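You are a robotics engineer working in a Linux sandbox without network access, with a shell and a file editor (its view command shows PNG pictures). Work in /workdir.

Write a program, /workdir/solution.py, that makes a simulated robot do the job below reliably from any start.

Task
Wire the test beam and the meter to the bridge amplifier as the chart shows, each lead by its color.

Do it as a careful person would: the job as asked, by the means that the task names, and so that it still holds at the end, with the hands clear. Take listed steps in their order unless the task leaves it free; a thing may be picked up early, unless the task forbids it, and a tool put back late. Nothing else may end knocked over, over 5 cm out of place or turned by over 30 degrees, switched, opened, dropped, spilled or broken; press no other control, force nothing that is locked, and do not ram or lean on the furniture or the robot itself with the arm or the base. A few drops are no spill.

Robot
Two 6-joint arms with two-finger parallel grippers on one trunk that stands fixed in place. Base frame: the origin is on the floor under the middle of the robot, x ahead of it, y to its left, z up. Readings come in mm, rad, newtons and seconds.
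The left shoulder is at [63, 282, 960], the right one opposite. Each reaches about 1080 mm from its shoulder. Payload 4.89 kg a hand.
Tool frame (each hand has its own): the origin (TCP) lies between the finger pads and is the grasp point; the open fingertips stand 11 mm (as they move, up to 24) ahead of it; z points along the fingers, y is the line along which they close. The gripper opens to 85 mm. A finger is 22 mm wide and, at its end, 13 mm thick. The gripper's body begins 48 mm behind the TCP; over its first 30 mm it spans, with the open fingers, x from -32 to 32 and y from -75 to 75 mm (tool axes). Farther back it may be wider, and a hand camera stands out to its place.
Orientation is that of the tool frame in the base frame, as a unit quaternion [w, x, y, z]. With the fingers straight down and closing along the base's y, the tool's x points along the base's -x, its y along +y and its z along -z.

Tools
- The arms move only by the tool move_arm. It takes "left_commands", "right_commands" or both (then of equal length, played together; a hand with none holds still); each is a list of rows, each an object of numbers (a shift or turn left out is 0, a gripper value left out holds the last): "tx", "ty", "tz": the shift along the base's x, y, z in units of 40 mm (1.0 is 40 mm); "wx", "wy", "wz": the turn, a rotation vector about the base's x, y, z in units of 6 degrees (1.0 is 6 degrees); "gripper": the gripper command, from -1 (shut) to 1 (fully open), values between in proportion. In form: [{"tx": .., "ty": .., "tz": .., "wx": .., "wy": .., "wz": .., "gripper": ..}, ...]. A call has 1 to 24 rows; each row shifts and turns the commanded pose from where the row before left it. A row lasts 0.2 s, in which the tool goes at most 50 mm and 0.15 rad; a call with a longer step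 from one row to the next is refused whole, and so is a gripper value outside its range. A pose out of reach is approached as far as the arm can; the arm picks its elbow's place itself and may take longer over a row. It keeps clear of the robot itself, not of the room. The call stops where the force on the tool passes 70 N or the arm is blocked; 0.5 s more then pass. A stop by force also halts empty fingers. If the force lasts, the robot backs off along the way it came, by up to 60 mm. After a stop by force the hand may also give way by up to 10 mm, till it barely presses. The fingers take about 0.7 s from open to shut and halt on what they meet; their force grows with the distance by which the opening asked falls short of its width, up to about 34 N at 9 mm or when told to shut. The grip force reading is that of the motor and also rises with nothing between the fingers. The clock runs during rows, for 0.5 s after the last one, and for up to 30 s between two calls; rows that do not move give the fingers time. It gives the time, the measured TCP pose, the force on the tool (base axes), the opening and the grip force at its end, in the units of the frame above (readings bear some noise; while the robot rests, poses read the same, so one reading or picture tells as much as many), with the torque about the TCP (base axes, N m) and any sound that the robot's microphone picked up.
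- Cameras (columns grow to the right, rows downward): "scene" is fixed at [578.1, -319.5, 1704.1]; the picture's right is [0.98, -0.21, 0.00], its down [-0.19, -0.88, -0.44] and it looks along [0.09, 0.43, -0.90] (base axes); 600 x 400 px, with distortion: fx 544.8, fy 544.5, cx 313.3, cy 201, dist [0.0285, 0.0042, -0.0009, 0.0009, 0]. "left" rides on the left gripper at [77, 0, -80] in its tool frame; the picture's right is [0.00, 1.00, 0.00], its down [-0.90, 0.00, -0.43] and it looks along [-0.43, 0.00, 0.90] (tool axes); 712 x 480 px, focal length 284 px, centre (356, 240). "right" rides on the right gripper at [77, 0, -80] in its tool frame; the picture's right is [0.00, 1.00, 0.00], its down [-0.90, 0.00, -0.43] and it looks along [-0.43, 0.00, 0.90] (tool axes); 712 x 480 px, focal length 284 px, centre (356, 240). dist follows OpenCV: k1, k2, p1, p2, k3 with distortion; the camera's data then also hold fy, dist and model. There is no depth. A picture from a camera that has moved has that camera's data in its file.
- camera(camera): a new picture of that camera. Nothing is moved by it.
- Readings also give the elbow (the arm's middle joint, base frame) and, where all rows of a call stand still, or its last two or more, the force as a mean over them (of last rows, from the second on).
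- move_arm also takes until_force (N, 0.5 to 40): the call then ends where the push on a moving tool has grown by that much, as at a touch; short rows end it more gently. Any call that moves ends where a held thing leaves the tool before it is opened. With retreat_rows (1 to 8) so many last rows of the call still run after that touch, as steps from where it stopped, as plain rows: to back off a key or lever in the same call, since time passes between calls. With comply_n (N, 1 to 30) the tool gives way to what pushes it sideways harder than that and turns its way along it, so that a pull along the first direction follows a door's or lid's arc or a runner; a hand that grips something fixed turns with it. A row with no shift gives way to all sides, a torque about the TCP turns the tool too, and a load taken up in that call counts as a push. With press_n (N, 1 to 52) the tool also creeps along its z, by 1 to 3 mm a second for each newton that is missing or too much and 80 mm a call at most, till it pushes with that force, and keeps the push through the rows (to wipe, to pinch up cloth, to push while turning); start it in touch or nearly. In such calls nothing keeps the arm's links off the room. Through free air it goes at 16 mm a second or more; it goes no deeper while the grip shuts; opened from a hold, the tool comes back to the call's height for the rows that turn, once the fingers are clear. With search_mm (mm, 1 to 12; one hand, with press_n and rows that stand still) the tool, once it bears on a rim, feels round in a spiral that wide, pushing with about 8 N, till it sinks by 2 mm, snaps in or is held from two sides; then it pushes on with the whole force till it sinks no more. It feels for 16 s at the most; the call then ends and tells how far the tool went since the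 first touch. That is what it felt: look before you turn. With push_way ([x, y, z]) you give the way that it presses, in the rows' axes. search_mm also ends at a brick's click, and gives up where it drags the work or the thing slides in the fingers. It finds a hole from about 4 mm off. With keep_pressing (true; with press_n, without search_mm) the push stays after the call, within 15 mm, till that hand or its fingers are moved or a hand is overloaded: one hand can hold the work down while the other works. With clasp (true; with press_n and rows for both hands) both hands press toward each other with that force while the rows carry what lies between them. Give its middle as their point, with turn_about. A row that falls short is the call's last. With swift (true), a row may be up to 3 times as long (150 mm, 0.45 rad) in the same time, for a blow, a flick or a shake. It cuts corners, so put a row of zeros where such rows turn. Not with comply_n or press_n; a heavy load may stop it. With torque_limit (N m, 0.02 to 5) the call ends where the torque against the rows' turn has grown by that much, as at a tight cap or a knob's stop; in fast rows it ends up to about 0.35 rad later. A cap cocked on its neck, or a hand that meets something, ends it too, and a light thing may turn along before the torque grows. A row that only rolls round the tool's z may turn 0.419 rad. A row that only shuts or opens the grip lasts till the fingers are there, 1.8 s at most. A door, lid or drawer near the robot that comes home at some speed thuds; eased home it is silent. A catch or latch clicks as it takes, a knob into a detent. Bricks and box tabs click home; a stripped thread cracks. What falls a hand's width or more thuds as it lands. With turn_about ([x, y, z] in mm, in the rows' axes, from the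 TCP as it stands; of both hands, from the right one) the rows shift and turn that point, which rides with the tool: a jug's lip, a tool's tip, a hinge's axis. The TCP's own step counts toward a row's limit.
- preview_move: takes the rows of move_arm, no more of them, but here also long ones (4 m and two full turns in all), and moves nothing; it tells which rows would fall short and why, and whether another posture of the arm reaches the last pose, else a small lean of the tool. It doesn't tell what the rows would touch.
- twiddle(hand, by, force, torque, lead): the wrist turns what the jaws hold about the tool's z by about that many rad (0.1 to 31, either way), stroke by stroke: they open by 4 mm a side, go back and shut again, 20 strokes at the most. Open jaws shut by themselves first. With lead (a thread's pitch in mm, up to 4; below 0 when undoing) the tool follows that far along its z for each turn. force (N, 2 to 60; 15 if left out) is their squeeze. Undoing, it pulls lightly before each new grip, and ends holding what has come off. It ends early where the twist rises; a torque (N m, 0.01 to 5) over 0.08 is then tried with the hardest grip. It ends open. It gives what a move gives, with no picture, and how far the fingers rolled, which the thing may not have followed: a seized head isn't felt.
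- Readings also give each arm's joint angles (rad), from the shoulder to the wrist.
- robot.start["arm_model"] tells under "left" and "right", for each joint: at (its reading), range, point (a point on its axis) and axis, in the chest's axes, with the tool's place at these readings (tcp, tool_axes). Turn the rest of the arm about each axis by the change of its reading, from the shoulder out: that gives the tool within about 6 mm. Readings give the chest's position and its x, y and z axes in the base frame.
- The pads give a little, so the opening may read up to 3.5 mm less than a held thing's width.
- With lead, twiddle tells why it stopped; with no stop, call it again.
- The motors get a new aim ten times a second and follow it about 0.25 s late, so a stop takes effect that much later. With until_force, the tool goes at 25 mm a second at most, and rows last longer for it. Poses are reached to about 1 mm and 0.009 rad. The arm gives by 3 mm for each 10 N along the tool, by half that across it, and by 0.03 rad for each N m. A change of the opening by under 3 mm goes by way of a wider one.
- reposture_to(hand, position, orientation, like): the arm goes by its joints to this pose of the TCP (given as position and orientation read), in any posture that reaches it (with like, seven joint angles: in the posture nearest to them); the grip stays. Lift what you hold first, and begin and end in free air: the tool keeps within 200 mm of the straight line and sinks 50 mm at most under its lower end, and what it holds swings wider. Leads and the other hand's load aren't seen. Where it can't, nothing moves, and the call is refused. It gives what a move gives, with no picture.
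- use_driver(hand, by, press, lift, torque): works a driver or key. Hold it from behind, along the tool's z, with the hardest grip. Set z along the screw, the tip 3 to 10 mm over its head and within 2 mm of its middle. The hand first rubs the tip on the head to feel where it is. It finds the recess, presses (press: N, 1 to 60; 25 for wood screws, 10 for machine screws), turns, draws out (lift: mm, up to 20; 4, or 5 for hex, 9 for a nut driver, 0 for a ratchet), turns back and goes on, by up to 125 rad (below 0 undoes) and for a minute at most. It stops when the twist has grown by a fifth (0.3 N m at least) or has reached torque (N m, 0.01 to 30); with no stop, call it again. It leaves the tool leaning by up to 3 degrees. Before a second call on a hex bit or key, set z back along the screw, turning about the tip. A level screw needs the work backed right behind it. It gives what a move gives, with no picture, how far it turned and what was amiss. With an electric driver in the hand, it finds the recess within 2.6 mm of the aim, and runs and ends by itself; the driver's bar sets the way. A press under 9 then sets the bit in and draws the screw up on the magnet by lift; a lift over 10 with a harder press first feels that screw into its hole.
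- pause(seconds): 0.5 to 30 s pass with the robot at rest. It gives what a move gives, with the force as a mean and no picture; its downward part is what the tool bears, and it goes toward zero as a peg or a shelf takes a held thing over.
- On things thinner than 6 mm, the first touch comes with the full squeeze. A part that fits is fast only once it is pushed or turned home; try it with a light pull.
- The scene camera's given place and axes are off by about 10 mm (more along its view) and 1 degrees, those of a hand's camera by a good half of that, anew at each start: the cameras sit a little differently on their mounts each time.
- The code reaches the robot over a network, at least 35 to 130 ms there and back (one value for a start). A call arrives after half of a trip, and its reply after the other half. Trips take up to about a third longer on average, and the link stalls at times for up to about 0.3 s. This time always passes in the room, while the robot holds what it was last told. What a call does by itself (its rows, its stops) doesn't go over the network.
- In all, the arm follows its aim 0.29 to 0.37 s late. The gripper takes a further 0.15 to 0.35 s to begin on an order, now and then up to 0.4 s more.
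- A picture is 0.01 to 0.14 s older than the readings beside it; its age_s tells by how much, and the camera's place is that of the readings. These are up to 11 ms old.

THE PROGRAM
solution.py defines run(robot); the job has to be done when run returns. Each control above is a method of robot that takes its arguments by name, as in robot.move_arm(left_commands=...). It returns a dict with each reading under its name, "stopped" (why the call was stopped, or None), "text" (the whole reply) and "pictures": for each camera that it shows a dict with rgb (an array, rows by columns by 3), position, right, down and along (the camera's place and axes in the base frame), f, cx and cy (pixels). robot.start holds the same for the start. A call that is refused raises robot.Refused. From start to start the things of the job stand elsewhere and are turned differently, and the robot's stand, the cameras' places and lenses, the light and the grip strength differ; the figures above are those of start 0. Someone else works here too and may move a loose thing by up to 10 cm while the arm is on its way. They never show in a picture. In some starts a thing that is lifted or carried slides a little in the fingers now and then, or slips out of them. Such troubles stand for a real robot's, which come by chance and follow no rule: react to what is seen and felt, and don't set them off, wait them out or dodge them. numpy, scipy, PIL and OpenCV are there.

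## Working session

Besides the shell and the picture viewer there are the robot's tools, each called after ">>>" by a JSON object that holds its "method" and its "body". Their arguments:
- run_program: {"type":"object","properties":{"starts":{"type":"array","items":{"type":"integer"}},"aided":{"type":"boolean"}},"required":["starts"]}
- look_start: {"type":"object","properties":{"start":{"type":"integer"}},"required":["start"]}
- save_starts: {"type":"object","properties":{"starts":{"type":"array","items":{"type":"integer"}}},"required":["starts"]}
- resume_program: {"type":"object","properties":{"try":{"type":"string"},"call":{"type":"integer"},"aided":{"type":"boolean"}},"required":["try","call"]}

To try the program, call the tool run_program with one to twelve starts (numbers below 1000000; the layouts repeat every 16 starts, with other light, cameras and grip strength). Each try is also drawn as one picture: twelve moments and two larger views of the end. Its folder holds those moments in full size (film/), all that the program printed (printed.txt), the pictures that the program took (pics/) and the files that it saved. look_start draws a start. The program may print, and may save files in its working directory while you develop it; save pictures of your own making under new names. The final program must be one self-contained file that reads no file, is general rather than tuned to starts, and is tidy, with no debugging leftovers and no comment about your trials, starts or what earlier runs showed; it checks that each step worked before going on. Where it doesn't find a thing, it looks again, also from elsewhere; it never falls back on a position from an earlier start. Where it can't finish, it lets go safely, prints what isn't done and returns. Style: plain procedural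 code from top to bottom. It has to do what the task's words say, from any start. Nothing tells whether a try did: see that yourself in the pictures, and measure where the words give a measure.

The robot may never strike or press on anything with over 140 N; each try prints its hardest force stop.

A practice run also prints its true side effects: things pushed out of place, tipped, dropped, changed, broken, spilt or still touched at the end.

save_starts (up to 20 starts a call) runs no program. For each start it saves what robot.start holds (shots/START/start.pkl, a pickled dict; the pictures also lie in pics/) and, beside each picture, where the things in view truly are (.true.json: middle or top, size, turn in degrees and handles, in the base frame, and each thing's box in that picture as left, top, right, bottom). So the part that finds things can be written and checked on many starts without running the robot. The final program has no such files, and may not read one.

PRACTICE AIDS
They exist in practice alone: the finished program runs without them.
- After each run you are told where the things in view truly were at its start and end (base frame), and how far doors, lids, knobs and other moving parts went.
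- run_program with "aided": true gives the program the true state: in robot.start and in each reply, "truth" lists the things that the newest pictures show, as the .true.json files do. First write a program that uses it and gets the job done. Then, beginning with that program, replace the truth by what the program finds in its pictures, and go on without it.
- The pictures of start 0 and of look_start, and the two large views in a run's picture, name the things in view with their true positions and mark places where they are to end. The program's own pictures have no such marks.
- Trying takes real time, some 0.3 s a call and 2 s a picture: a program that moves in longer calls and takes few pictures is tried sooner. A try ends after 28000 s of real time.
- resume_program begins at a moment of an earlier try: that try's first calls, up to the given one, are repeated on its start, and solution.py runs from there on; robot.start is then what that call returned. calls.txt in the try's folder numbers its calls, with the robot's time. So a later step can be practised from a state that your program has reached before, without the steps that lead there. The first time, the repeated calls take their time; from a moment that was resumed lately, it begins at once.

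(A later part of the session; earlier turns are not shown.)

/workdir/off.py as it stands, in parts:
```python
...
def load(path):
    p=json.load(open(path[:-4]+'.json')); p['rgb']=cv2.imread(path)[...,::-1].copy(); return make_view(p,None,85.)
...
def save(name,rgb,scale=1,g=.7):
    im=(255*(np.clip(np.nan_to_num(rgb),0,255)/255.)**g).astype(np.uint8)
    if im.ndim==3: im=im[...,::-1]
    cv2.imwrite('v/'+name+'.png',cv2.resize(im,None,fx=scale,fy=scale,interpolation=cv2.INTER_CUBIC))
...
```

>>> {"method": "run_program", "body": {"starts": [95,96,97,98,99,100,101,102,103,104,105,106]}}

```text
start 95: the program ran to its end; ended at 701 s after 383 calls; force stops 0; side effects: none; picture: runs/023_start95/film.png
truly, at the start (base frame, mm): red lead middle [578.0, -224.0, 743.0]; red plug middle [589.0, -109.0, 746.0], turned -24.0 degrees; red plug middle [655.0, -138.0, 746.0], turned -24.0 degrees; black lead middle [453.0, -286.0, 742.0]; black plug middle [452.0, -170.0, 746.0], turned -18.0 degrees; black plug middle [520.0, -192.0, 746.0], turned -18.0 degrees; green lead middle [867.0, -220.0, 743.0]; green plug middle [823.0, -112.0, 746.0], turned 4.0 degrees; green plug middle [894.0, -107.0, 746.0], turned 4.0 degrees; blue lead middle [737.0, -261.0, 742.0]; blue plug middle [711.0, -147.0, 746.0], turned -5.0 degrees; blue plug middle [782.0, -154.0, 746.0], turned -5.0 degrees; yellow lead middle [980.0, -165.0, 743.0]; yellow plug middle [933.0, -99.0, 746.0], turned 2.0 degrees; wiring chart middle [870.0, 251.0, 873.0], turned 4.0 degrees
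truly, at the end (base frame, mm): red lead middle [652.0, -155.0, 761.0]; red plug middle [567.0, -53.0, 785.0], turned 0.0 degrees; red plug middle [736.0, -53.0, 785.0], turned 0.0 degrees; black lead middle [652.0, -144.0, 770.0]; black plug middle [531.0, -53.0, 785.0], turned 0.0 degrees; black plug middle [772.0, -53.0, 785.0], turned 0.0 degrees; green lead middle [718.0, -155.0, 763.0]; green plug middle [639.0, -53.0, 785.0], turned 0.0 degrees; green plug middle [808.0, -53.0, 785.0], turned 0.0 degrees; blue lead middle [723.0, -144.0, 766.0]; blue plug middle [603.0, -53.0, 785.0], turned 0.0 degrees; blue plug middle [844.0, -53.0, 785.0], turned -1.0 degrees; yellow lead middle [935.0, -142.0, 754.0]; yellow plug middle [880.0, -53.0, 785.0], turned 0.0 degrees; wiring chart middle [870.0, 251.0, 873.0], turned 4.0 degrees
All leads are wired as the chart shows.

start 96: the program ran to its end; ended at 802 s after 435 calls; force stops 0; side effects: none; picture: runs/023_start96/film.png
truly, at the start (base frame, mm): red lead middle [612.0, -109.0, 743.0]; red plug middle [531.0, -26.0, 746.0], turned 27.0 degrees; red plug middle [595.0, 6.0, 746.0], turned 27.0 degrees; black lead middle [351.0, -43.0, 743.0]; black plug middle [379.0, 70.0, 746.0], turned -32.0 degrees; black plug middle [440.0, 32.0, 746.0], turned -32.0 degrees; green lead middle [841.0, -94.0, 743.0]; green plug middle [781.0, 5.0, 746.0], turned 13.0 degrees; green plug middle [850.0, 22.0, 746.0], turned 13.0 degrees; blue lead middle [686.0, -115.0, 744.0]; blue plug middle [666.0, -1.0, 746.0], turned -8.0 degrees; blue plug middle [737.0, -10.0, 746.0], turned -8.0 degrees; yellow lead middle [944.0, -27.0, 743.0]; yellow plug middle [890.0, 14.0, 746.0], turned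 7.0 degrees; wiring chart middle [731.0, 372.0, 873.0], turned -4.0 degrees
truly, at the end (base frame, mm): red lead middle [601.0, -6.0, 764.0]; red plug middle [517.0, 97.0, 785.0], turned 0.0 degrees; red plug middle [686.0, 97.0, 785.0], turned 0.0 degrees; black lead middle [602.0, 6.0, 771.0]; black plug middle [481.0, 97.0, 785.0], turned 0.0 degrees; black plug middle [722.0, 97.0, 785.0], turned 0.0 degrees; green lead middle [673.0, -5.0, 761.0]; green plug middle [589.0, 97.0, 785.0], turned 0.0 degrees; green plug middle [758.0, 97.0, 785.0], turned 0.0 degrees; blue lead middle [673.0, 6.0, 768.0]; blue plug middle [553.0, 97.0, 785.0], turned 0.0 degrees; blue plug middle [794.0, 97.0, 785.0], turned 0.0 degrees; yellow lead middle [884.0, 8.0, 755.0]; yellow plug middle [830.0, 97.0, 785.0], turned 0.0 degrees; wiring chart middle [731.0, 372.0, 873.0], turned -4.0 degrees
All leads are wired as the chart shows.

start 97: the program ran to its end; ended at 771 s after 424 calls; force stops 0; side effects: none; picture: runs/023_start97/film.png
truly, at the start (base frame, mm): red lead middle [555.0, -129.0, 744.0]; red plug middle [558.0, -13.0, 746.0], turned -19.0 degrees; red plug middle [625.0, -36.0, 746.0], turned -19.0 degrees; black lead middle [477.0, -106.0, 743.0]; black plug middle [392.0, -28.0, 746.0], turned 30.0 degrees; black plug middle [453.0, 9.0, 746.0], turned 27.0 degrees; green lead middle [788.0, -92.0, 743.0]; green plug middle [735.0, 11.0, 746.0], turned 9.0 degrees; green plug middle [805.0, 23.0, 746.0], turned 9.0 degrees; blue lead middle [612.0, -83.0, 743.0]; blue plug middle [609.0, 34.0, 746.0], turned -18.0 degrees; blue plug middle [678.0, 12.0, 746.0], turned -18.0 degrees; yellow lead middle [885.0,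 -30.0, 743.0]; yellow plug middle [842.0, 10.0, 746.0], turned -8.0 degrees; wiring chart middle [650.0, 340.0, 873.0], turned 10.0 degrees
truly, at the end (base frame, mm): red lead middle [546.0, -4.0, 761.0]; red plug middle [467.0, 97.0, 785.0], turned 0.0 degrees; red plug middle [636.0, 97.0, 785.0], turned 0.0 degrees; black lead middle [552.0, 6.0, 770.0]; black plug middle [431.0, 97.0, 785.0], turned 0.0 degrees; black plug middle [672.0, 97.0, 785.0], turned 0.0 degrees; green lead middle [623.0, -5.0, 762.0]; green plug middle [539.0, 97.0, 785.0], turned 0.0 degrees; green plug middle [708.0, 97.0, 785.0], turned 0.0 degrees; blue lead middle [623.0, 8.0, 763.0]; blue plug middle [503.0, 97.0, 785.0], turned 0.0 degrees; blue plug middle [744.0, 97.0, 785.0], turned 0.0 degrees; yellow lead middle [835.0, 8.0, 755.0]; yellow plug middle [780.0, 97.0, 785.0], turned 0.0 degrees; wiring chart middle [650.0, 340.0, 873.0], turned 10.0 degrees
All leads are wired as the chart shows.

start 98: the program ran to its end; ended at 672 s after 362 calls; force stops 0; side effects: none; picture: runs/023_start98/film.png
truly, at the start (base frame, mm): red lead middle [453.0, -209.0, 743.0]; red plug middle [420.0, -97.0, 746.0], turned -2.0 degrees; red plug middle [492.0, -100.0, 746.0], turned -2.0 degrees; black lead middle [278.0, -194.0, 743.0]; black plug middle [293.0, -79.0, 746.0], turned -25.0 degrees; black plug middle [358.0, -109.0, 746.0], turned -25.0 degrees; green lead middle [740.0, -174.0, 743.0]; green plug middle [678.0, -76.0, 746.0], turned 15.0 degrees; green plug middle [747.0, -58.0, 746.0], turned 15.0 degrees; blue lead middle [582.0, -186.0, 743.0]; blue plug middle [543.0, -76.0, 746.0], turned 2.0 degrees; blue plug middle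 [614.0, -74.0, 746.0], turned 2.0 degrees; yellow lead middle [848.0, -126.0, 743.0]; yellow plug middle [810.0, -82.0, 746.0], turned -2.0 degrees; wiring chart middle [576.0, 274.0, 873.0], turned -8.0 degrees
truly, at the end (base frame, mm): red lead middle [494.0, -101.0, 765.0]; red plug middle [417.0, -3.0, 785.0], turned 0.0 degrees; red plug middle [586.0, -3.0, 785.0], turned 0.0 degrees; black lead middle [501.0, -93.0, 766.0]; black plug middle [381.0, -3.0, 785.0], turned 0.0 degrees; black plug middle [622.0, -3.0, 785.0], turned 0.0 degrees; green lead middle [575.0, -105.0, 762.0]; green plug middle [489.0, -3.0, 785.0], turned 0.0 degrees; green plug middle [658.0, -3.0, 785.0], turned 0.0 degrees; blue lead middle [573.0, -93.0, 765.0]; blue plug middle [453.0, -3.0, 785.0], turned 0.0 degrees; blue plug middle [694.0, -3.0, 785.0], turned 0.0 degrees; yellow lead middle [784.0, -92.0, 756.0]; yellow plug middle [730.0, -3.0, 785.0], turned 0.0 degrees; wiring chart middle [576.0, 274.0, 873.0], turned -8.0 degrees
All leads are wired as the chart shows.

start 99: the program ran to its end; ended at 733 s after 406 calls; force stops 0; side effects: none; picture: runs/023_start99/film.png
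truly, at the start (base frame, mm): red lead middle [466.0, -216.0, 743.0]; red plug middle [440.0, -102.0, 746.0], turned -5.0 degrees; red plug middle [511.0, -109.0, 746.0], turned -5.0 degrees; black lead middle [314.0, -247.0, 743.0]; black plug middle [305.0, -131.0, 746.0], turned -14.0 degrees; black plug middle [375.0, -148.0, 746.0], turned -14.0 degrees; green lead middle [711.0, -199.0, 743.0]; green plug middle [681.0, -87.0, 746.0], turned -3.0 degrees; green plug middle [753.0, -90.0, 746.0], turned -3.0 degrees; blue lead middle [600.0, -262.0, 742.0]; blue plug middle [580.0, -148.0, 746.0], turned -8.0 degrees; blue plug middle [651.0, -158.0, 746.0], turned -8.0 degrees; yellow lead middle [840.0, -161.0, 743.0]; yellow plug middle [821.0, -89.0, 746.0], turned -4.0 degrees; wiring chart middle [573.0, 206.0, 873.0], turned -6.0 degrees
truly, at the end (base frame, mm): red lead middle [491.0, -151.0, 766.0]; red plug middle [417.0, -53.0, 785.0], turned 0.0 degrees; red plug middle [586.0, -53.0, 785.0], turned 0.0 degrees; black lead middle [501.0, -143.0, 767.0]; black plug middle [381.0, -53.0, 785.0], turned 0.0 degrees; black plug middle [622.0, -53.0, 785.0], turned 0.0 degrees; green lead middle [572.0, -155.0, 762.0]; green plug middle [489.0, -53.0, 785.0], turned 0.0 degrees; green plug middle [658.0, -53.0, 785.0], turned 0.0 degrees; blue lead middle [572.0, -142.0, 764.0]; blue plug middle [453.0, -53.0, 785.0], turned 0.0 degrees; blue plug middle [694.0, -53.0, 785.0], turned 0.0 degrees; yellow lead middle [794.0, -142.0, 752.0]; yellow plug middle [730.0, -53.0, 785.0], turned 0.0 degrees; wiring chart middle [573.0, 206.0, 873.0], turned -6.0 degrees
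All leads are wired as the chart shows.

start 100: the program ran to its end; ended at 726 s after 392 calls; force stops 0; side effects: none; picture: runs/023_start100/film.png
truly, at the start (base frame, mm): red lead middle [601.0, -261.0, 744.0]; red plug middle [573.0, -148.0, 746.0], turned -3.0 degrees; red plug middle [644.0, -153.0, 746.0], turned -4.0 degrees; black lead middle [540.0, -262.0, 742.0]; black plug middle [462.0, -176.0, 746.0], turned 24.0 degrees; black plug middle [527.0, -147.0, 746.0], turned 24.0 degrees; green lead middle [850.0, -210.0, 743.0]; green plug middle [807.0, -102.0, 746.0], turned 4.0 degrees; green plug middle [878.0, -97.0, 746.0], turned 4.0 degrees; blue lead middle [695.0, -233.0, 743.0]; blue plug middle [684.0, -117.0, 746.0], turned -13.0 degrees; blue plug middle [754.0, -133.0, 746.0], turned -13.0 degrees; yellow lead middle [981.0, -166.0, 743.0]; yellow plug middle [947.0, -103.0, 746.0], turned -8.0 degrees; wiring chart middle [728.0, 241.0, 873.0], turned -3.0 degrees
truly, at the end (base frame, mm): red lead middle [652.0, -155.0, 761.0]; red plug middle [567.0, -53.0, 785.0], turned 0.0 degrees; red plug middle [736.0, -53.0, 785.0], turned 0.0 degrees; black lead middle [652.0, -145.0, 771.0]; black plug middle [531.0, -53.0, 785.0], turned 0.0 degrees; black plug middle [772.0, -53.0, 785.0], turned 0.0 degrees; green lead middle [722.0, -156.0, 764.0]; green plug middle [639.0, -53.0, 785.0], turned 0.0 degrees; green plug middle [808.0, -53.0, 785.0], turned 0.0 degrees; blue lead middle [724.0, -143.0, 767.0]; blue plug middle [603.0, -53.0, 785.0], turned 0.0 degrees; blue plug middle [844.0, -53.0, 785.0], turned 0.0 degrees; yellow lead middle [934.0, -142.0, 754.0]; yellow plug middle [880.0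, -53.0, 785.0], turned 0.0 degrees; wiring chart middle [728.0, 241.0, 873.0], turned -3.0 degrees
All leads are wired as the chart shows.

start 101: the program ran to its end; ended at 709 s after 391 calls; force stops 0; side effects: none; picture: runs/023_start101/film.png
truly, at the start (base frame, mm): red lead middle [538.0, -101.0, 743.0]; red plug middle [531.0, 15.0, 746.0], turned -14.0 degrees; red plug middle [600.0, -3.0, 746.0], turned -14.0 degrees; black lead middle [379.0, -94.0, 743.0]; black plug middle [388.0, 21.0, 746.0], turned -23.0 degrees; black plug middle [454.0, -6.0, 746.0], turned -23.0 degrees; green lead middle [834.0, -77.0, 743.0]; green plug middle [765.0, 17.0, 746.0], turned 19.0 degrees; green plug middle [833.0, 39.0, 746.0], turned 19.0 degrees; blue lead middle [698.0, -62.0, 743.0]; blue plug middle [644.0, 41.0, 746.0], turned 10.0 degrees; blue plug middle [715.0, 53.0, 746.0], turned 10.0 degrees; yellow lead middle [930.0, -19.0, 743.0]; yellow plug middle [882.0, 39.0, 746.0], turned 0.0 degrees; wiring chart middle [660.0, 355.0, 873.0], turned 6.0 degrees
truly, at the end (base frame, mm): red lead middle [592.0, 0.0, 764.0]; red plug middle [517.0, 97.0, 785.0], turned 0.0 degrees; red plug middle [686.0, 97.0, 785.0], turned 0.0 degrees; black lead middle [601.0, 7.0, 765.0]; black plug middle [481.0, 97.0, 785.0], turned 0.0 degrees; black plug middle [722.0, 97.0, 785.0], turned 0.0 degrees; green lead middle [677.0, -5.0, 762.0]; green plug middle [589.0, 97.0, 785.0], turned 0.0 degrees; green plug middle [758.0, 97.0, 785.0], turned 0.0 degrees; blue lead middle [672.0, 10.0, 763.0]; blue plug middle [553.0, 97.0, 785.0], turned 0.0 degrees; blue plug middle [794.0, 97.0, 785.0], turned 0.0 degrees; yellow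 lead middle [884.0, 8.0, 755.0]; yellow plug middle [830.0, 97.0, 785.0], turned 0.0 degrees; wiring chart middle [660.0, 355.0, 873.0], turned 6.0 degrees
All leads are wired as the chart shows.

start 102: the program ran to its end; ended at 863 s after 477 calls; force stops 0; side effects: none; picture: runs/023_start102/film.png
truly, at the start (base frame, mm): red lead middle [579.0, -250.0, 742.0]; red plug middle [521.0, -149.0, 746.0], turned 12.0 degrees; red plug middle [590.0, -135.0, 746.0], turned 13.0 degrees; black lead middle [345.0, -192.0, 743.0]; black plug middle [340.0, -76.0, 746.0], turned -16.0 degrees; black plug middle [409.0, -95.0, 746.0], turned -15.0 degrees; green lead middle [766.0, -180.0, 743.0]; green plug middle [676.0, -106.0, 746.0], turned 33.0 degrees; green plug middle [736.0, -68.0, 746.0], turned 33.0 degrees; blue lead middle [587.0, -181.0, 743.0]; blue plug middle [526.0, -82.0, 746.0], turned 13.0 degrees; blue plug middle [596.0, -65.0, 746.0], turned 13.0 degrees; yellow lead middle [865.0, -105.0, 743.0]; yellow plug middle [819.0, -42.0, 746.0], turned 2.0 degrees; wiring chart middle [561.0, 237.0, 873.0], turned -12.0 degrees
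truly, at the end (base frame, mm): red lead middle [486.0, -101.0, 766.0]; red plug middle [417.0, -3.0, 785.0], turned 0.0 degrees; red plug middle [586.0, -3.0, 785.0], turned 0.0 degrees; black lead middle [502.0, -93.0, 765.0]; black plug middle [381.0, -3.0, 785.0], turned 0.0 degrees; black plug middle [622.0, -3.0, 785.0], turned 0.0 degrees; green lead middle [565.0, -100.0, 763.0]; green plug middle [489.0, -3.0, 785.0], turned 0.0 degrees; green plug middle [658.0, -3.0, 785.0], turned 0.0 degrees; blue lead middle [572.0, -92.0, 765.0]; blue plug middle [453.0, -3.0, 785.0], turned 0.0 degrees; blue plug middle [694.0, -3.0, 785.0], turned 0.0 degrees; yellow lead middle [797.0, -92.0, 755.0]; yellow plug middle [730.0, -3.0, 785.0], turned 0.0 degrees; wiring chart middle [561.0, 237.0, 873.0], turned -12.0 degrees
All leads are wired as the chart shows.

start 103: the program ran to its end; ended at 852 s after 452 calls; force stops 0; side effects: none; picture: runs/023_start103/film.png
truly, at the start (base frame, mm): red lead middle [596.0, -324.0, 739.0]; red plug middle [558.0, -215.0, 746.0], turned 2.0 degrees; red plug middle [629.0, -213.0, 747.0], turned 1.0 degrees; black lead middle [494.0, -309.0, 741.0]; black plug middle [438.0, -207.0, 746.0], turned 11.0 degrees; black plug middle [506.0, -193.0, 746.0], turned 11.0 degrees; green lead middle [761.0, -252.0, 743.0]; green plug middle [710.0, -148.0, 746.0], turned 8.0 degrees; green plug middle [781.0, -138.0, 746.0], turned 8.0 degrees; blue lead middle [629.0, -234.0, 743.0]; blue plug middle [597.0, -124.0, 746.0], turned -19.0 degrees; blue plug middle [665.0, -147.0, 746.0], turned -19.0 degrees; yellow lead middle [911.0, -174.0, 743.0]; yellow plug middle [879.0, -130.0, 746.0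], turned 1.0 degrees; wiring chart middle [645.0, 268.0, 873.0], turned 0.0 degrees
truly, at the end (base frame, mm): red lead middle [543.0, -155.0, 762.0]; red plug middle [467.0, -53.0, 785.0], turned 0.0 degrees; red plug middle [636.0, -53.0, 785.0], turned 0.0 degrees; black lead middle [549.0, -142.0, 767.0]; black plug middle [431.0, -53.0, 785.0], turned 0.0 degrees; black plug middle [672.0, -53.0, 785.0], turned 0.0 degrees; green lead middle [624.0, -155.0, 762.0]; green plug middle [539.0, -53.0, 785.0], turned 0.0 degrees; green plug middle [708.0, -53.0, 785.0], turned 0.0 degrees; blue lead middle [625.0, -141.0, 771.0]; blue plug middle [503.0, -53.0, 785.0], turned 0.0 degrees; blue plug middle [744.0, -53.0, 785.0], turned 0.0 degrees; yellow lead middle [832.0, -142.0, 755.0]; yellow plug middle [780.0, -53.0, 785.0], turned 0.0 degrees; wiring chart middle [645.0, 268.0, 873.0], turned 0.0 degrees
All leads are wired as the chart shows.

start 104: the program ran to its end; ended at 700 s after 398 calls; force stops 0; side effects: none; picture: runs/023_start104/film.png
truly, at the start (base frame, mm): red lead middle [617.0, -176.0, 743.0]; red plug middle [548.0, -83.0, 746.0], turned 18.0 degrees; red plug middle [616.0, -60.0, 746.0], turned 18.0 degrees; black lead middle [426.0, -225.0, 742.0]; black plug middle [419.0, -109.0, 746.0], turned -14.0 degrees; black plug middle [488.0, -127.0, 746.0], turned -14.0 degrees; green lead middle [825.0, -171.0, 743.0]; green plug middle [789.0, -60.0, 746.0], turned 0.0 degrees; green plug middle [861.0, -61.0, 746.0], turned 0.0 degrees; blue lead middle [729.0, -225.0, 742.0]; blue plug middle [680.0, -119.0, 746.0], turned 7.0 degrees; blue plug middle [750.0, -110.0, 746.0], turned 7.0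 degrees; yellow lead middle [943.0, -127.0, 743.0]; yellow plug middle [896.0, -85.0, 746.0], turned -1.0 degrees; wiring chart middle [802.0, 259.0, 873.0], turned 10.0 degrees
truly, at the end (base frame, mm): red lead middle [602.0, -105.0, 761.0]; red plug middle [517.0, -3.0, 785.0], turned 0.0 degrees; red plug middle [686.0, -3.0, 785.0], turned 0.0 degrees; black lead middle [602.0, -95.0, 772.0]; black plug middle [481.0, -3.0, 785.0], turned 0.0 degrees; black plug middle [722.0, -3.0, 785.0], turned 0.0 degrees; green lead middle [669.0, -105.0, 764.0]; green plug middle [589.0, -3.0, 785.0], turned 0.0 degrees; green plug middle [758.0, -3.0, 785.0], turned -1.0 degrees; blue lead middle [672.0, -94.0, 767.0]; blue plug middle [553.0, -3.0, 785.0], turned 0.0 degrees; blue plug middle [794.0, -3.0, 785.0], turned 0.0 degrees; yellow lead middle [884.0, -92.0, 755.0]; yellow plug middle [830.0, -3.0, 785.0], turned 0.0 degrees; wiring chart middle [802.0, 259.0, 873.0], turned 10.0 degrees
All leads are wired as the chart shows.

start 105: the program ran to its end; ended at 716 s after 394 calls; force stops 0; side effects: none; picture: runs/023_start105/film.png
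truly, at the start (base frame, mm): red lead middle [558.0, -93.0, 743.0]; red plug middle [589.0, 15.0, 746.0], turned -37.0 degrees; red plug middle [649.0, -17.0, 746.0], turned -31.0 degrees; black lead middle [464.0, -60.0, 743.0]; black plug middle [424.0, 48.0, 746.0], turned 4.0 degrees; black plug middle [494.0, 53.0, 746.0], turned 3.0 degrees; green lead middle [799.0, -76.0, 743.0]; green plug middle [826.0, 37.0, 746.0], turned -33.0 degrees; green plug middle [896.0, -6.0, 746.0], turned -36.0 degrees; blue lead middle [731.0, -137.0, 742.0]; blue plug middle [673.0, -25.0, 746.0], turned 11.0 degrees; blue plug middle [839.0, -56.0, 746.0], turned -56.0 degrees; yellow lead middle [987.0, -25.0, 743.0]; yellow plug middle [939.0, 24.0, 746.0], turned 1.0 degrees; wiring chart middle [767.0, 377.0, 873.0], turned -2.0 degrees
truly, at the end (base frame, mm): red lead middle [640.0, -1.0, 766.0]; red plug middle [567.0, 97.0, 785.0], turned 0.0 degrees; red plug middle [736.0, 97.0, 785.0], turned 0.0 degrees; black lead middle [652.0, 6.0, 767.0]; black plug middle [531.0, 97.0, 785.0], turned 0.0 degrees; black plug middle [772.0, 97.0, 785.0], turned 0.0 degrees; green lead middle [722.0, -5.0, 763.0]; green plug middle [639.0, 97.0, 785.0], turned 0.0 degrees; green plug middle [808.0, 97.0, 785.0], turned 0.0 degrees; blue lead middle [720.0, 10.0, 764.0]; blue plug middle [603.0, 97.0, 785.0], turned 0.0 degrees; blue plug middle [844.0, 97.0, 785.0], turned 0.0 degrees; yellow lead middle [934.0, 8.0, 755.0]; yellow plug middle [880.0, 97.0, 785.0], turned 0.0 degrees; wiring chart middle [767.0, 377.0, 873.0], turned -2.0 degrees
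All leads are wired as the chart shows.

start 106: the program ran to its end; ended at 857 s after 458 calls; force stops 0; side effects: none; picture: runs/023_start106/film.png
truly, at the start (base frame, mm): red lead middle [716.0, -263.0, 741.0]; red plug middle [655.0, -164.0, 746.0], turned 14.0 degrees; red plug middle [725.0, -147.0, 747.0], turned 14.0 degrees; black lead middle [547.0, -268.0, 740.0]; black plug middle [470.0, -181.0, 746.0], turned 23.0 degrees; black plug middle [535.0, -153.0, 746.0], turned 24.0 degrees; green lead middle [882.0, -178.0, 743.0]; green plug middle [833.0, -73.0, 746.0], turned 7.0 degrees; green plug middle [904.0, -64.0, 746.0], turned 7.0 degrees; blue lead middle [720.0, -156.0, 743.0]; blue plug middle [679.0, -47.0, 746.0], turned 2.0 degrees; blue plug middle [751.0, -44.0, 746.0], turned 2.0 degrees; yellow lead middle [996.0, -123.0, 743.0]; yellow plug middle [969.0, -71.0, 746.0], turned -6.0 degrees; wiring chart middle [752.0, 263.0, 873.0], turned -12.0 degrees
truly, at the end (base frame, mm): red lead middle [651.0, -105.0, 761.0]; red plug middle [567.0, -3.0, 785.0], turned 0.0 degrees; red plug middle [736.0, -3.0, 785.0], turned 0.0 degrees; black lead middle [652.0, -94.0, 770.0]; black plug middle [531.0, -3.0, 785.0], turned 0.0 degrees; black plug middle [772.0, -3.0, 785.0], turned 0.0 degrees; green lead middle [723.0, -105.0, 762.0]; green plug middle [639.0, -3.0, 785.0], turned 0.0 degrees; green plug middle [808.0, -3.0, 785.0], turned 0.0 degrees; blue lead middle [722.0, -92.0, 763.0]; blue plug middle [603.0, -3.0, 785.0], turned 0.0 degrees; blue plug middle [844.0, -3.0, 785.0], turned 0.0 degrees; yellow lead middle [938.0, -92.0, 752.0]; yellow plug middle [880.0, -3.0, 785.0],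 turned 0.0 degrees; wiring chart middle [752.0, 263.0, 873.0], turned -12.0 degrees
All leads are wired as the chart shows.
```

```bash
cd /workdir && ls runs/023_start95 && head -c 1500 runs/023_start95/calls.txt && echo && sed -n 60,72p runs/023_start95/calls.txt | cut -c1-300 && python3 - <<'EOF'
from PIL import Image
ims=[Image.open(f'runs/023_start{s}/film.png') for s in range(95,107)]
print(ims[0].size)
import glob
print(sorted(glob.glob('runs/023_start95/film/*')), len(glob.glob('runs/023_start95/pics/*')))
EOF
```

```text
calls.txt
film
film.png
pics
printed.txt
solution.py
1 1.2 s move_arm
2 3.4 s move_arm
3 6.9 s move_arm
4 7.8 s move_arm
5 7.9 s camera
6 10.7 s move_arm
7 11.6 s move_arm
8 11.7 s camera
9 14.1 s move_arm
10 14.9 s move_arm
11 15.0 s camera
12 17.6 s move_arm
13 18.5 s move_arm
14 18.6 s camera
15 21.4 s move_arm
16 22.3 s move_arm
17 22.4 s camera
18 24.9 s move_arm
19 25.7 s move_arm
20 25.8 s camera
21 28.4 s move_arm
22 29.3 s move_arm
23 29.4 s camera
24 32.1 s move_arm
25 33.0 s move_arm
26 33.1 s camera
27 35.2 s move_arm
28 36.1 s move_arm
29 36.2 s camera
30 40.6 s move_arm
31 41.5 s move_arm
32 41.6 s camera
33 43.8 s move_arm
34 44.7 s move_arm
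35 44.8 s camera
36 46.5 s move_arm
37 47.4 s move_arm
38 47.5 s camera
39 50.2 s move_arm
40 51.0 s move_arm
41 51.1 s camera
42 52.5 s move_arm
43 53.4 s move_arm
44 53.5 s camera
45 71.7 s move_arm
46 72.5 s move_arm
47 72.6 s camera
48 75.0 s move_arm
49 76.3 s move_arm
50 80.0 s move_arm
51 81.8 s move_arm
52 82.8 s move_arm
53 83.9 s move_arm
54 85.2 s move_arm
55 88.7 s move_arm
56 89.5 s move_arm
57 89.6 s camera
58 95.1 s move_arm
59 97.2 s move_arm
60 98.7 s move_arm
61 99.7 s move_arm
62 100.8 s move_arm
63 102.1 s move_arm
64 103.4 s move_arm
65 104.6 s move_arm
66 105.9 s move_arm
67 107.0 s move_arm
68 108.7 s move_arm
69 110.4 s move_arm
70 111.5 s move_arm
71 113.5 s move_arm
72 114.4 s move_arm
73 114.5 s camera
74 130.2 s move_arm
75 131.2 s move_arm
76 131.3 s camera
77 133.7 s move_arm
78 135.0 s move_arm
79 138.7 s move_arm
80 140.4 s move_arm
81 141.4 s 
60 98.7 s move_arm
61 99.7 s move_arm
62 100.8 s move_arm
63 102.1 s move_arm
64 103.4 s move_arm
65 104.6 s move_arm
66 105.9 s move_arm
67 107.0 s move_arm
68 108.7 s move_arm
69 110.4 s move_arm
70 111.5 s move_arm
71 113.5 s move_arm
72 114.4 s move_arm
(1280, 1000)
['runs/023_start95/film/00_0s.png', 'runs/023_start95/film/01_28s.png', 'runs/023_start95/film/02_53s.png', 'runs/023_start95/film/03_95s.png', 'runs/023_start95/film/04_130s.png', 'runs/023_start95/film/05_166s.png', 'runs/023_start95/film/06_232s.png', 'runs/023_start95/film/07_289s.png', 'runs/023_start95/film/08_364s.png', 'runs/023_start95/film/09_455s.png', 'runs/023_start95/film/10_570s.png', 'runs/023_start95/film/11_701s.png'] 102
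```

>>> {"method": "run_program", "body": {"starts": [107,108,109,110]}}

```text
start 107: the program ran to its end; ended at 902 s after 458 calls; force stops 0; side effects: none; picture: runs/024_start107/film.png
truly, at the start (base frame, mm): red lead middle [590.0, -72.0, 743.0]; red plug middle [568.0, 43.0, 746.0], turned -3.0 degrees; red plug middle [638.0, 31.0, 746.0], turned -11.0 degrees; black lead middle [478.0, -68.0, 743.0]; black plug middle [458.0, 45.0, 746.0], turned -4.0 degrees; black plug middle [528.0, 39.0, 746.0], turned -10.0 degrees; green lead middle [736.0, -97.0, 743.0]; green plug middle [736.0, 19.0, 746.0], turned -18.0 degrees; green plug middle [804.0, -3.0, 746.0], turned -18.0 degrees; blue lead middle [640.0, -62.0, 743.0]; blue plug middle [604.0, 49.0, 746.0], turned 0.0 degrees; blue plug middle [676.0, 49.0, 746.0], turned 0.0 degrees; yellow lead middle [887.0, -28.0, 743.0]; yellow plug middle [842.0, 16.0, 746.0], turned -4.0 degrees; wiring chart middle [621.0, 335.0, 873.0], turned -1.0 degrees
truly, at the end (base frame, mm): red lead middle [551.0, -5.0, 761.0]; red plug middle [467.0, 97.0, 785.0], turned 0.0 degrees; red plug middle [636.0, 97.0, 785.0], turned 0.0 degrees; black lead middle [547.0, 8.0, 770.0]; black plug middle [431.0, 97.0, 785.0], turned 0.0 degrees; black plug middle [672.0, 97.0, 785.0], turned 0.0 degrees; green lead middle [622.0, -6.0, 766.0]; green plug middle [539.0, 97.0, 785.0], turned 0.0 degrees; green plug middle [708.0, 97.0, 785.0], turned 0.0 degrees; blue lead middle [623.0, 6.0, 767.0]; blue plug middle [503.0, 97.0, 785.0], turned 0.0 degrees; blue plug middle [744.0, 97.0, 785.0], turned 0.0 degrees; yellow lead middle [834.0, 8.0, 755.0]; yellow plug middle [780.0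, 97.0, 785.0], turned 0.0 degrees; wiring chart middle [621.0, 335.0, 873.0], turned -1.0 degrees
All leads are wired as the chart shows.

start 108: the program ran to its end; ended at 923 s after 487 calls; force stops 0; side effects: none; picture: runs/024_start108/film.png
truly, at the start (base frame, mm): red lead middle [612.0, -285.0, 742.0]; red plug middle [547.0, -188.0, 746.0], turned 16.0 degrees; red plug middle [615.0, -169.0, 746.0], turned 16.0 degrees; black lead middle [385.0, -174.0, 743.0]; black plug middle [416.0, -62.0, 746.0], turned -33.0 degrees; black plug middle [476.0, -101.0, 746.0], turned -33.0 degrees; green lead middle [730.0, -240.0, 747.0]; green plug middle [695.0, -117.0, 746.0], turned -6.0 degrees; green plug middle [825.0, -155.0, 747.0], turned 158.0 degrees; blue lead middle [782.0, -234.0, 743.0]; blue plug middle [733.0, -132.0, 746.0], turned 3.0 degrees; blue plug middle [800.0, -117.0, 747.0], turned 10.0 degrees; yellow lead middle [922.0, -178.0, 743.0]; yellow plug middle [863.0, -135.0, 746.0], turned 0.0 degrees; wiring chart middle [667.0, 171.0, 873.0], turned -4.0 degrees
truly, at the end (base frame, mm): red lead middle [604.0, -155.0, 760.0]; red plug middle [517.0, -53.0, 785.0], turned 0.0 degrees; red plug middle [686.0, -53.0, 785.0], turned 0.0 degrees; black lead middle [600.0, -143.0, 775.0]; black plug middle [481.0, -53.0, 785.0], turned 0.0 degrees; black plug middle [722.0, -53.0, 785.0], turned 0.0 degrees; green lead middle [679.0, -152.0, 767.0]; green plug middle [589.0, -53.0, 785.0], turned 0.0 degrees; green plug middle [758.0, -53.0, 785.0], turned -179.0 degrees; blue lead middle [669.0, -145.0, 773.0]; blue plug middle [553.0, -53.0, 785.0], turned 0.0 degrees; blue plug middle [794.0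, -53.0, 785.0], turned 0.0 degrees; yellow lead middle [885.0, -142.0, 755.0]; yellow plug middle [830.0, -53.0, 785.0], turned 0.0 degrees; wiring chart middle [667.0, 171.0, 873.0], turned -4.0 degrees
All leads are wired as the chart shows.

start 109: the program ran to its end; ended at 746 s after 392 calls; force stops 0; side effects: none; picture: runs/024_start109/film.png
truly, at the start (base frame, mm): red lead middle [619.0, -261.0, 743.0]; red plug middle [550.0, -167.0, 746.0], turned 18.0 degrees; red plug middle [618.0, -144.0, 746.0], turned 18.0 degrees; black lead middle [455.0, -297.0, 742.0]; black plug middle [427.0, -184.0, 746.0], turned -3.0 degrees; black plug middle [497.0, -189.0, 746.0], turned -3.0 degrees; green lead middle [828.0, -219.0, 743.0]; green plug middle [786.0, -111.0, 746.0], turned 3.0 degrees; green plug middle [857.0, -107.0, 746.0], turned 3.0 degrees; blue lead middle [705.0, -208.0, 743.0]; blue plug middle [670.0, -97.0, 746.0], turned -1.0 degrees; blue plug middle [742.0, -98.0, 746.0], turned -1.0 degrees; yellow lead middle [959.0, -171.0, 743.0]; yellow plug middle [917.0, -123.0, 746.0], turned 8.0 degrees; wiring chart middle [659.0, 202.0, 873.0], turned -1.0 degrees
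truly, at the end (base frame, mm): red lead middle [603.0, -155.0, 761.0]; red plug middle [517.0, -53.0, 785.0], turned 0.0 degrees; red plug middle [686.0, -53.0, 785.0], turned 0.0 degrees; black lead middle [602.0, -145.0, 772.0]; black plug middle [481.0, -53.0, 785.0], turned 0.0 degrees; black plug middle [722.0, -53.0, 785.0], turned 0.0 degrees; green lead middle [671.0, -156.0, 764.0]; green plug middle [589.0, -53.0, 785.0], turned 0.0 degrees; green plug middle [758.0, -53.0, 785.0], turned 0.0 degrees; blue lead middle [672.0, -144.0, 767.0]; blue plug middle [553.0, -53.0, 785.0], turned 0.0 degrees; blue plug middle [794.0, -53.0, 785.0], turned 0.0 degrees; yellow lead middle [882.0, -142.0, 755.0]; yellow plug middle [830.0, -53.0, 785.0], turned 0.0 degrees; wiring chart middle [659.0, 202.0, 873.0], turned -1.0 degrees
All leads are wired as the chart shows.

start 110: the program ran to its end; ended at 1431 s after 690 calls; force stops 0; side effects: none; picture: runs/024_start110/film.png
truly, at the start (base frame, mm): red lead middle [707.0, -234.0, 738.0]; red plug middle [677.0, -122.0, 746.0], turned -3.0 degrees; red plug middle [748.0, -126.0, 746.0], turned -3.0 degrees; black lead middle [571.0, -196.0, 742.0]; black plug middle [555.0, -81.0, 746.0], turned -9.0 degrees; black plug middle [626.0, -93.0, 747.0], turned -10.0 degrees; green lead middle [863.0, -117.0, 743.0]; green plug middle [824.0, -7.0, 746.0], turned 2.0 degrees; green plug middle [895.0, -5.0, 746.0], turned 2.0 degrees; blue lead middle [658.0, -109.0, 743.0]; blue plug middle [688.0, 4.0, 746.0], turned -33.0 degrees; blue plug middle [748.0, -35.0, 746.0], turned -33.0 degrees; yellow lead middle [979.0, -63.0, 743.0]; yellow plug middle [940.0, 7.0,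 746.0], turned -1.0 degrees; wiring chart middle [816.0, 292.0, 873.0], turned 8.0 degrees
truly, at the end (base frame, mm): red lead middle [663.0, -52.0, 765.0]; red plug middle [567.0, 47.0, 785.0], turned 178.0 degrees; red plug middle [736.0, 47.0, 785.0], turned 0.0 degrees; black lead middle [652.0, -41.0, 762.0]; black plug middle [531.0, 47.0, 785.0], turned 0.0 degrees; black plug middle [772.0, 47.0, 785.0], turned 0.0 degrees; green lead middle [723.0, -55.0, 761.0]; green plug middle [639.0, 47.0, 785.0], turned 0.0 degrees; green plug middle [808.0, 47.0, 785.0], turned 0.0 degrees; blue lead middle [720.0, -44.0, 769.0]; blue plug middle [603.0, 47.0, 785.0], turned 0.0 degrees; blue plug middle [844.0, 47.0, 785.0], turned 0.0 degrees; yellow lead middle [945.0, -43.0, 753.0]; yellow plug middle [880.0, 47.0, 785.0], turned 0.0 degrees; wiring chart middle [816.0, 292.0, 873.0], turned 8.0 degrees
All leads are wired as the chart shows.
```

```bash
cd /workdir && md5sum solution.py runs/023_start95/solution.py runs/024_start110/solution.py && python3 - <<'EOF'
from PIL import Image, ImageDraw
import glob
runs=[f'runs/023_start{s}' for s in range(95,107)]+[f'runs/024_start{s}' for s in range(107,111)]
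W,H=480,200
m=Image.new('RGB',(W*4,H*4))
for i,r in enumerate(runs):
    p=sorted(glob.glob(r+'/pics/*right.png'))[-1]
    im=Image.open(p).convert('RGB').crop((116,40,712,288)).rotate(180).resize((W,H),Image.LANCZOS)
    ImageDraw.Draw(im).text((4,H-14),r[5:],fill=(255,0,255))
    m.paste(im,((i%4)*W,(i//4)*H))
m.save('v/ends.png')
EOF
ls runs/024_start110/pics | tail -4; cat runs/024_start110/pics/$(ls runs/024_start110/pics | grep json | tail -1); cat runs/02[34]_*/printed.txt | sort | uniq -c; cat runs/02[34]_*/calls.txt | awk '{$1="";$2="";print}' | sort | uniq -c
```

```text
7f77fc5268ee23b9aea0114723afda12  solution.py
7f77fc5268ee23b9aea0114723afda12  runs/023_start95/solution.py
7f77fc5268ee23b9aea0114723afda12  runs/024_start110/solution.py
744_right.json
744_right.png
747_right.json
747_right.png
{"position": [808.9, -16.1, 963.2], "right": [-1.0, -0.0018, 0.0058], "down": [0.0009, 0.903, 0.4297], "along": [-0.006, 0.4297, -0.903], "f": 283.6, "cx": 356.0, "cy": 240.0, "age_s": 0.038}     16 All leads are wired as the chart shows.
    879   s camera
   6120   s move_arm
```

View /workdir/v/ends.png

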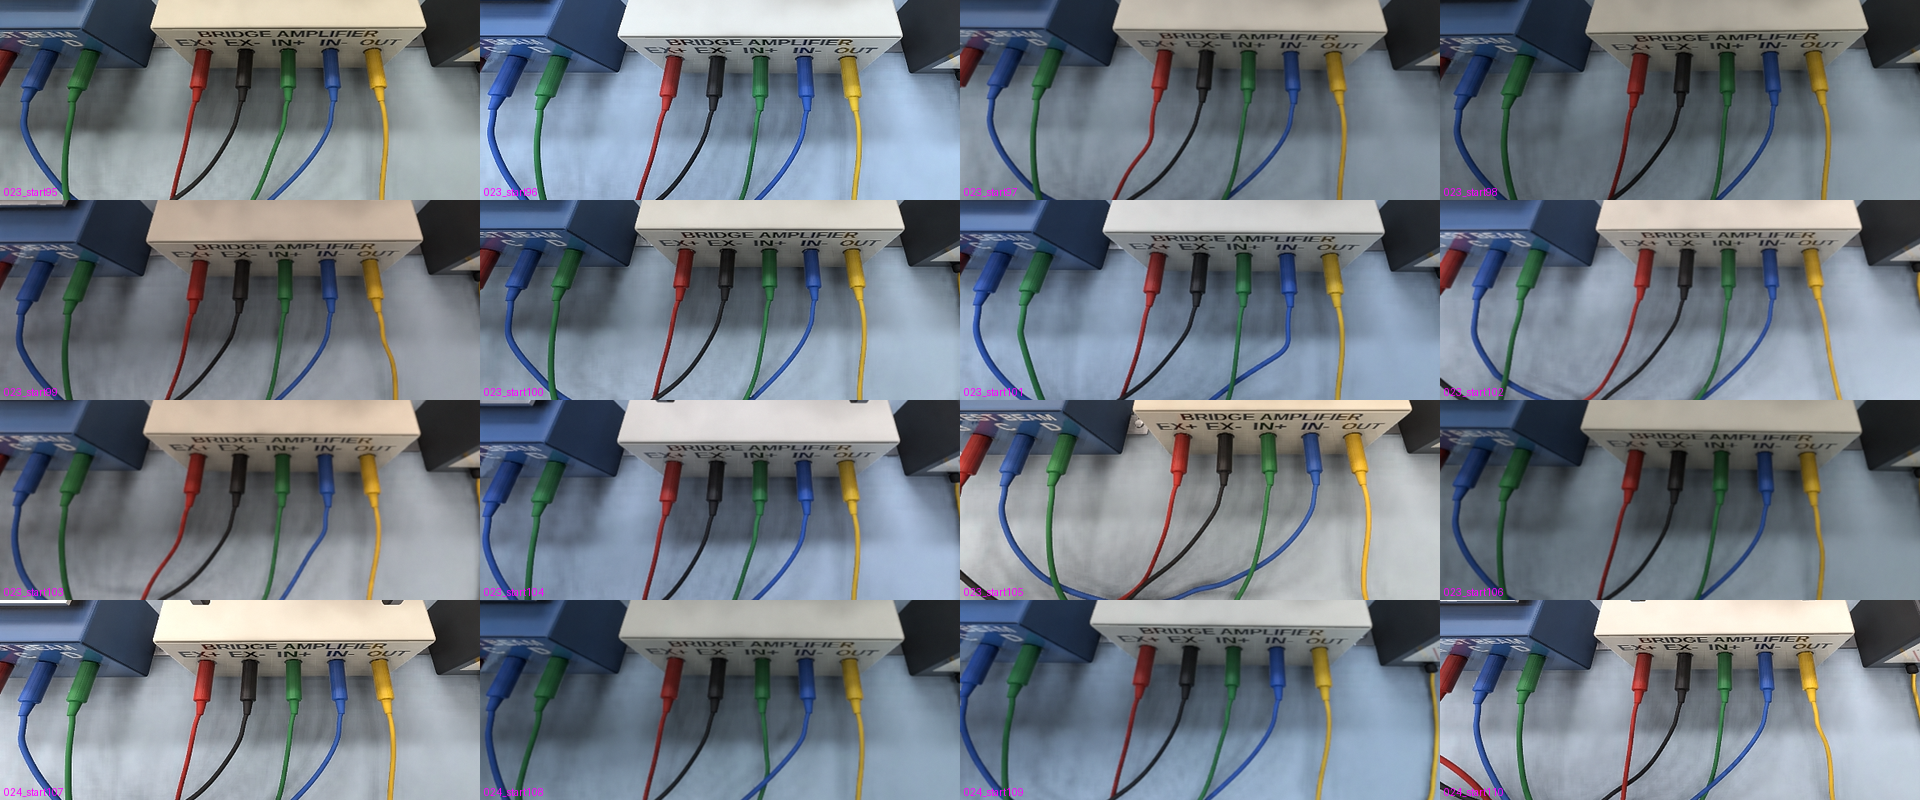

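View /workdir/runs/024_start110/film.png

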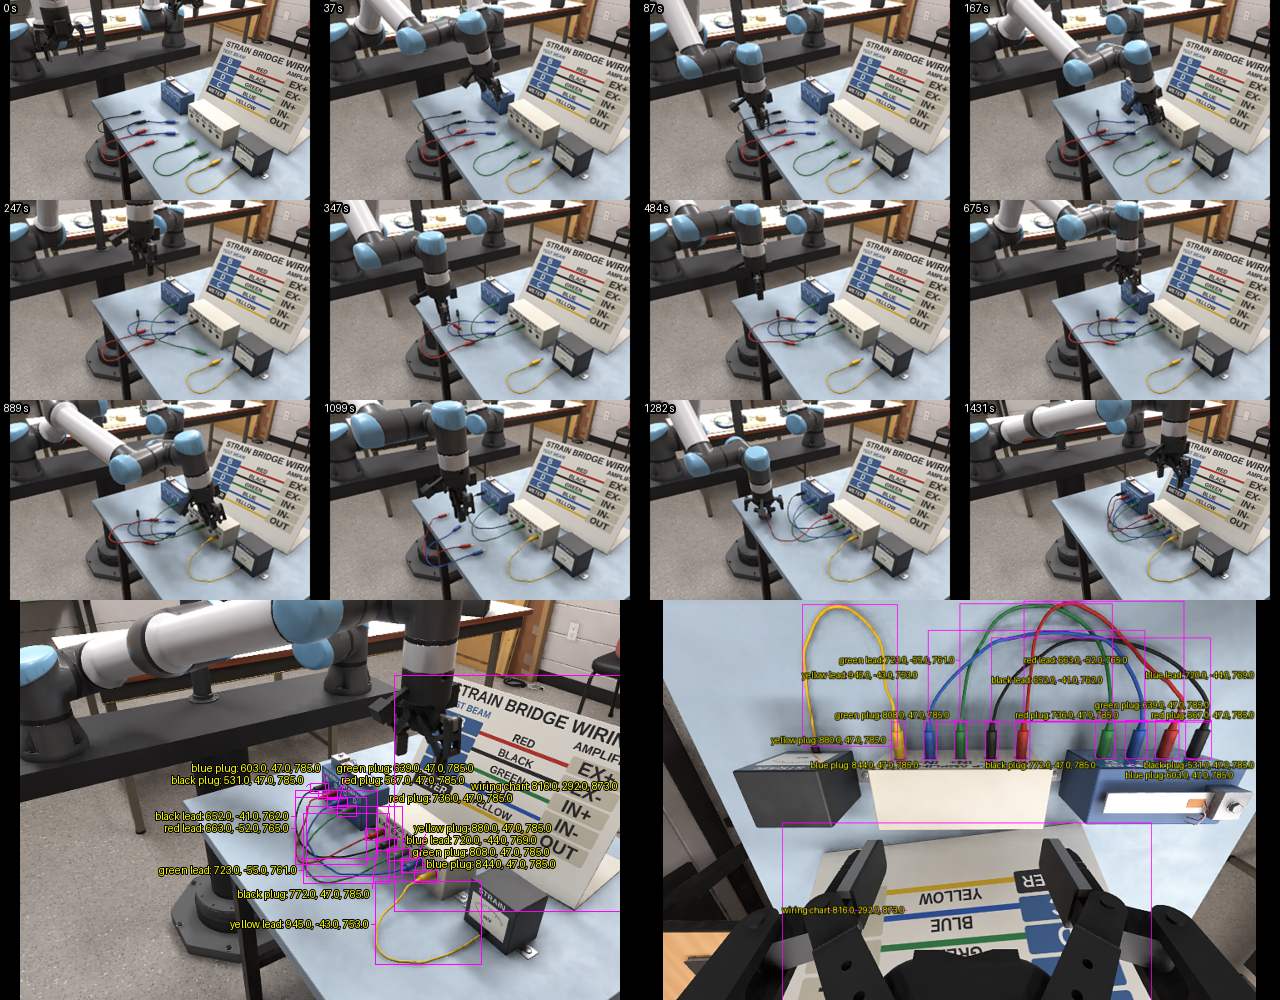

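```bash
cd /workdir && python3 - <<'EOF'
from PIL import Image, ImageDraw
import glob, json, numpy as np
runs=[f'runs/023_start{s}' for s in range(95,107)]+[f'runs/024_start{s}' for s in range(107,111)]
W,H=400,200
m=Image.new('RGB',(W*4,H*4))
hand={}
for i,r in enumerate(runs):
    ps=sorted(glob.glob(r+'/pics/*right.png'),key=lambda p:int(p.split('/')[-1].split('_')[0]))
    im=Image.open(ps[-2]).convert('RGB').crop((156,100,556,300)).rotate(180).resize((W,H),Image.LANCZOS)
    ImageDraw.Draw(im).text((4,H-14),r[5:],fill=(255,0,255))
    m.paste(im,((i%4)*W,(i//4)*H))
    held=[]
    for p in ps[13:]:
        j=json.load(open(p[:-4]+'.json'))
        R,D,A,P=(np.array(j[k]) for k in ('right','down','along','position'))
        x=-0.9*D-0.43*A; z=-0.43*D+0.9*A
        tcp=P-77*x+80*z
        if abs(tcp[2]-830)<8 and z[2]>-0.99: held.append(p)
    hand[r]=held
    print(r,len(ps),'pictures; lifted-plug pictures',len(held))
m.save('v/ends_beam.png')
big=[r for r in runs if len(hand[r])!=9]
if big:
    n=max(len(hand[r]) for r in big); w,h=130,150
    m=Image.new('RGB',(w*n,h*len(big)))
    for a,r in enumerate(big):
        for b,p in enumerate(hand[r]):
            im=Image.open(p).convert('RGB').crop((276,170,436,355)).resize((w,h),Image.LANCZOS)
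            ImageDraw.Draw(im).text((2,2),r.split('start')[1]+':'+p.split('/')[-1][:3],fill=(255,0,255))
            m.paste(im,(b*w,a*h))
    m.save('v/held.png')
EOF
```

```text
runs/023_start95 49 pictures; lifted-plug pictures 9
runs/023_start96 56 pictures; lifted-plug pictures 9
runs/023_start97 54 pictures; lifted-plug pictures 9
runs/023_start98 47 pictures; lifted-plug pictures 9
runs/023_start99 53 pictures; lifted-plug pictures 10
runs/023_start100 50 pictures; lifted-plug pictures 9
runs/023_start101 53 pictures; lifted-plug pictures 9
runs/023_start102 63 pictures; lifted-plug pictures 9
runs/023_start103 59 pictures; lifted-plug pictures 9
runs/023_start104 50 pictures; lifted-plug pictures 9
runs/023_start105 51 pictures; lifted-plug pictures 9
runs/023_start106 55 pictures; lifted-plug pictures 9
runs/024_start107 60 pictures; lifted-plug pictures 9
runs/024_start108 62 pictures; lifted-plug pictures 9
runs/024_start109 50 pictures; lifted-plug pictures 9
runs/024_start110 83 pictures; lifted-plug pictures 11
```

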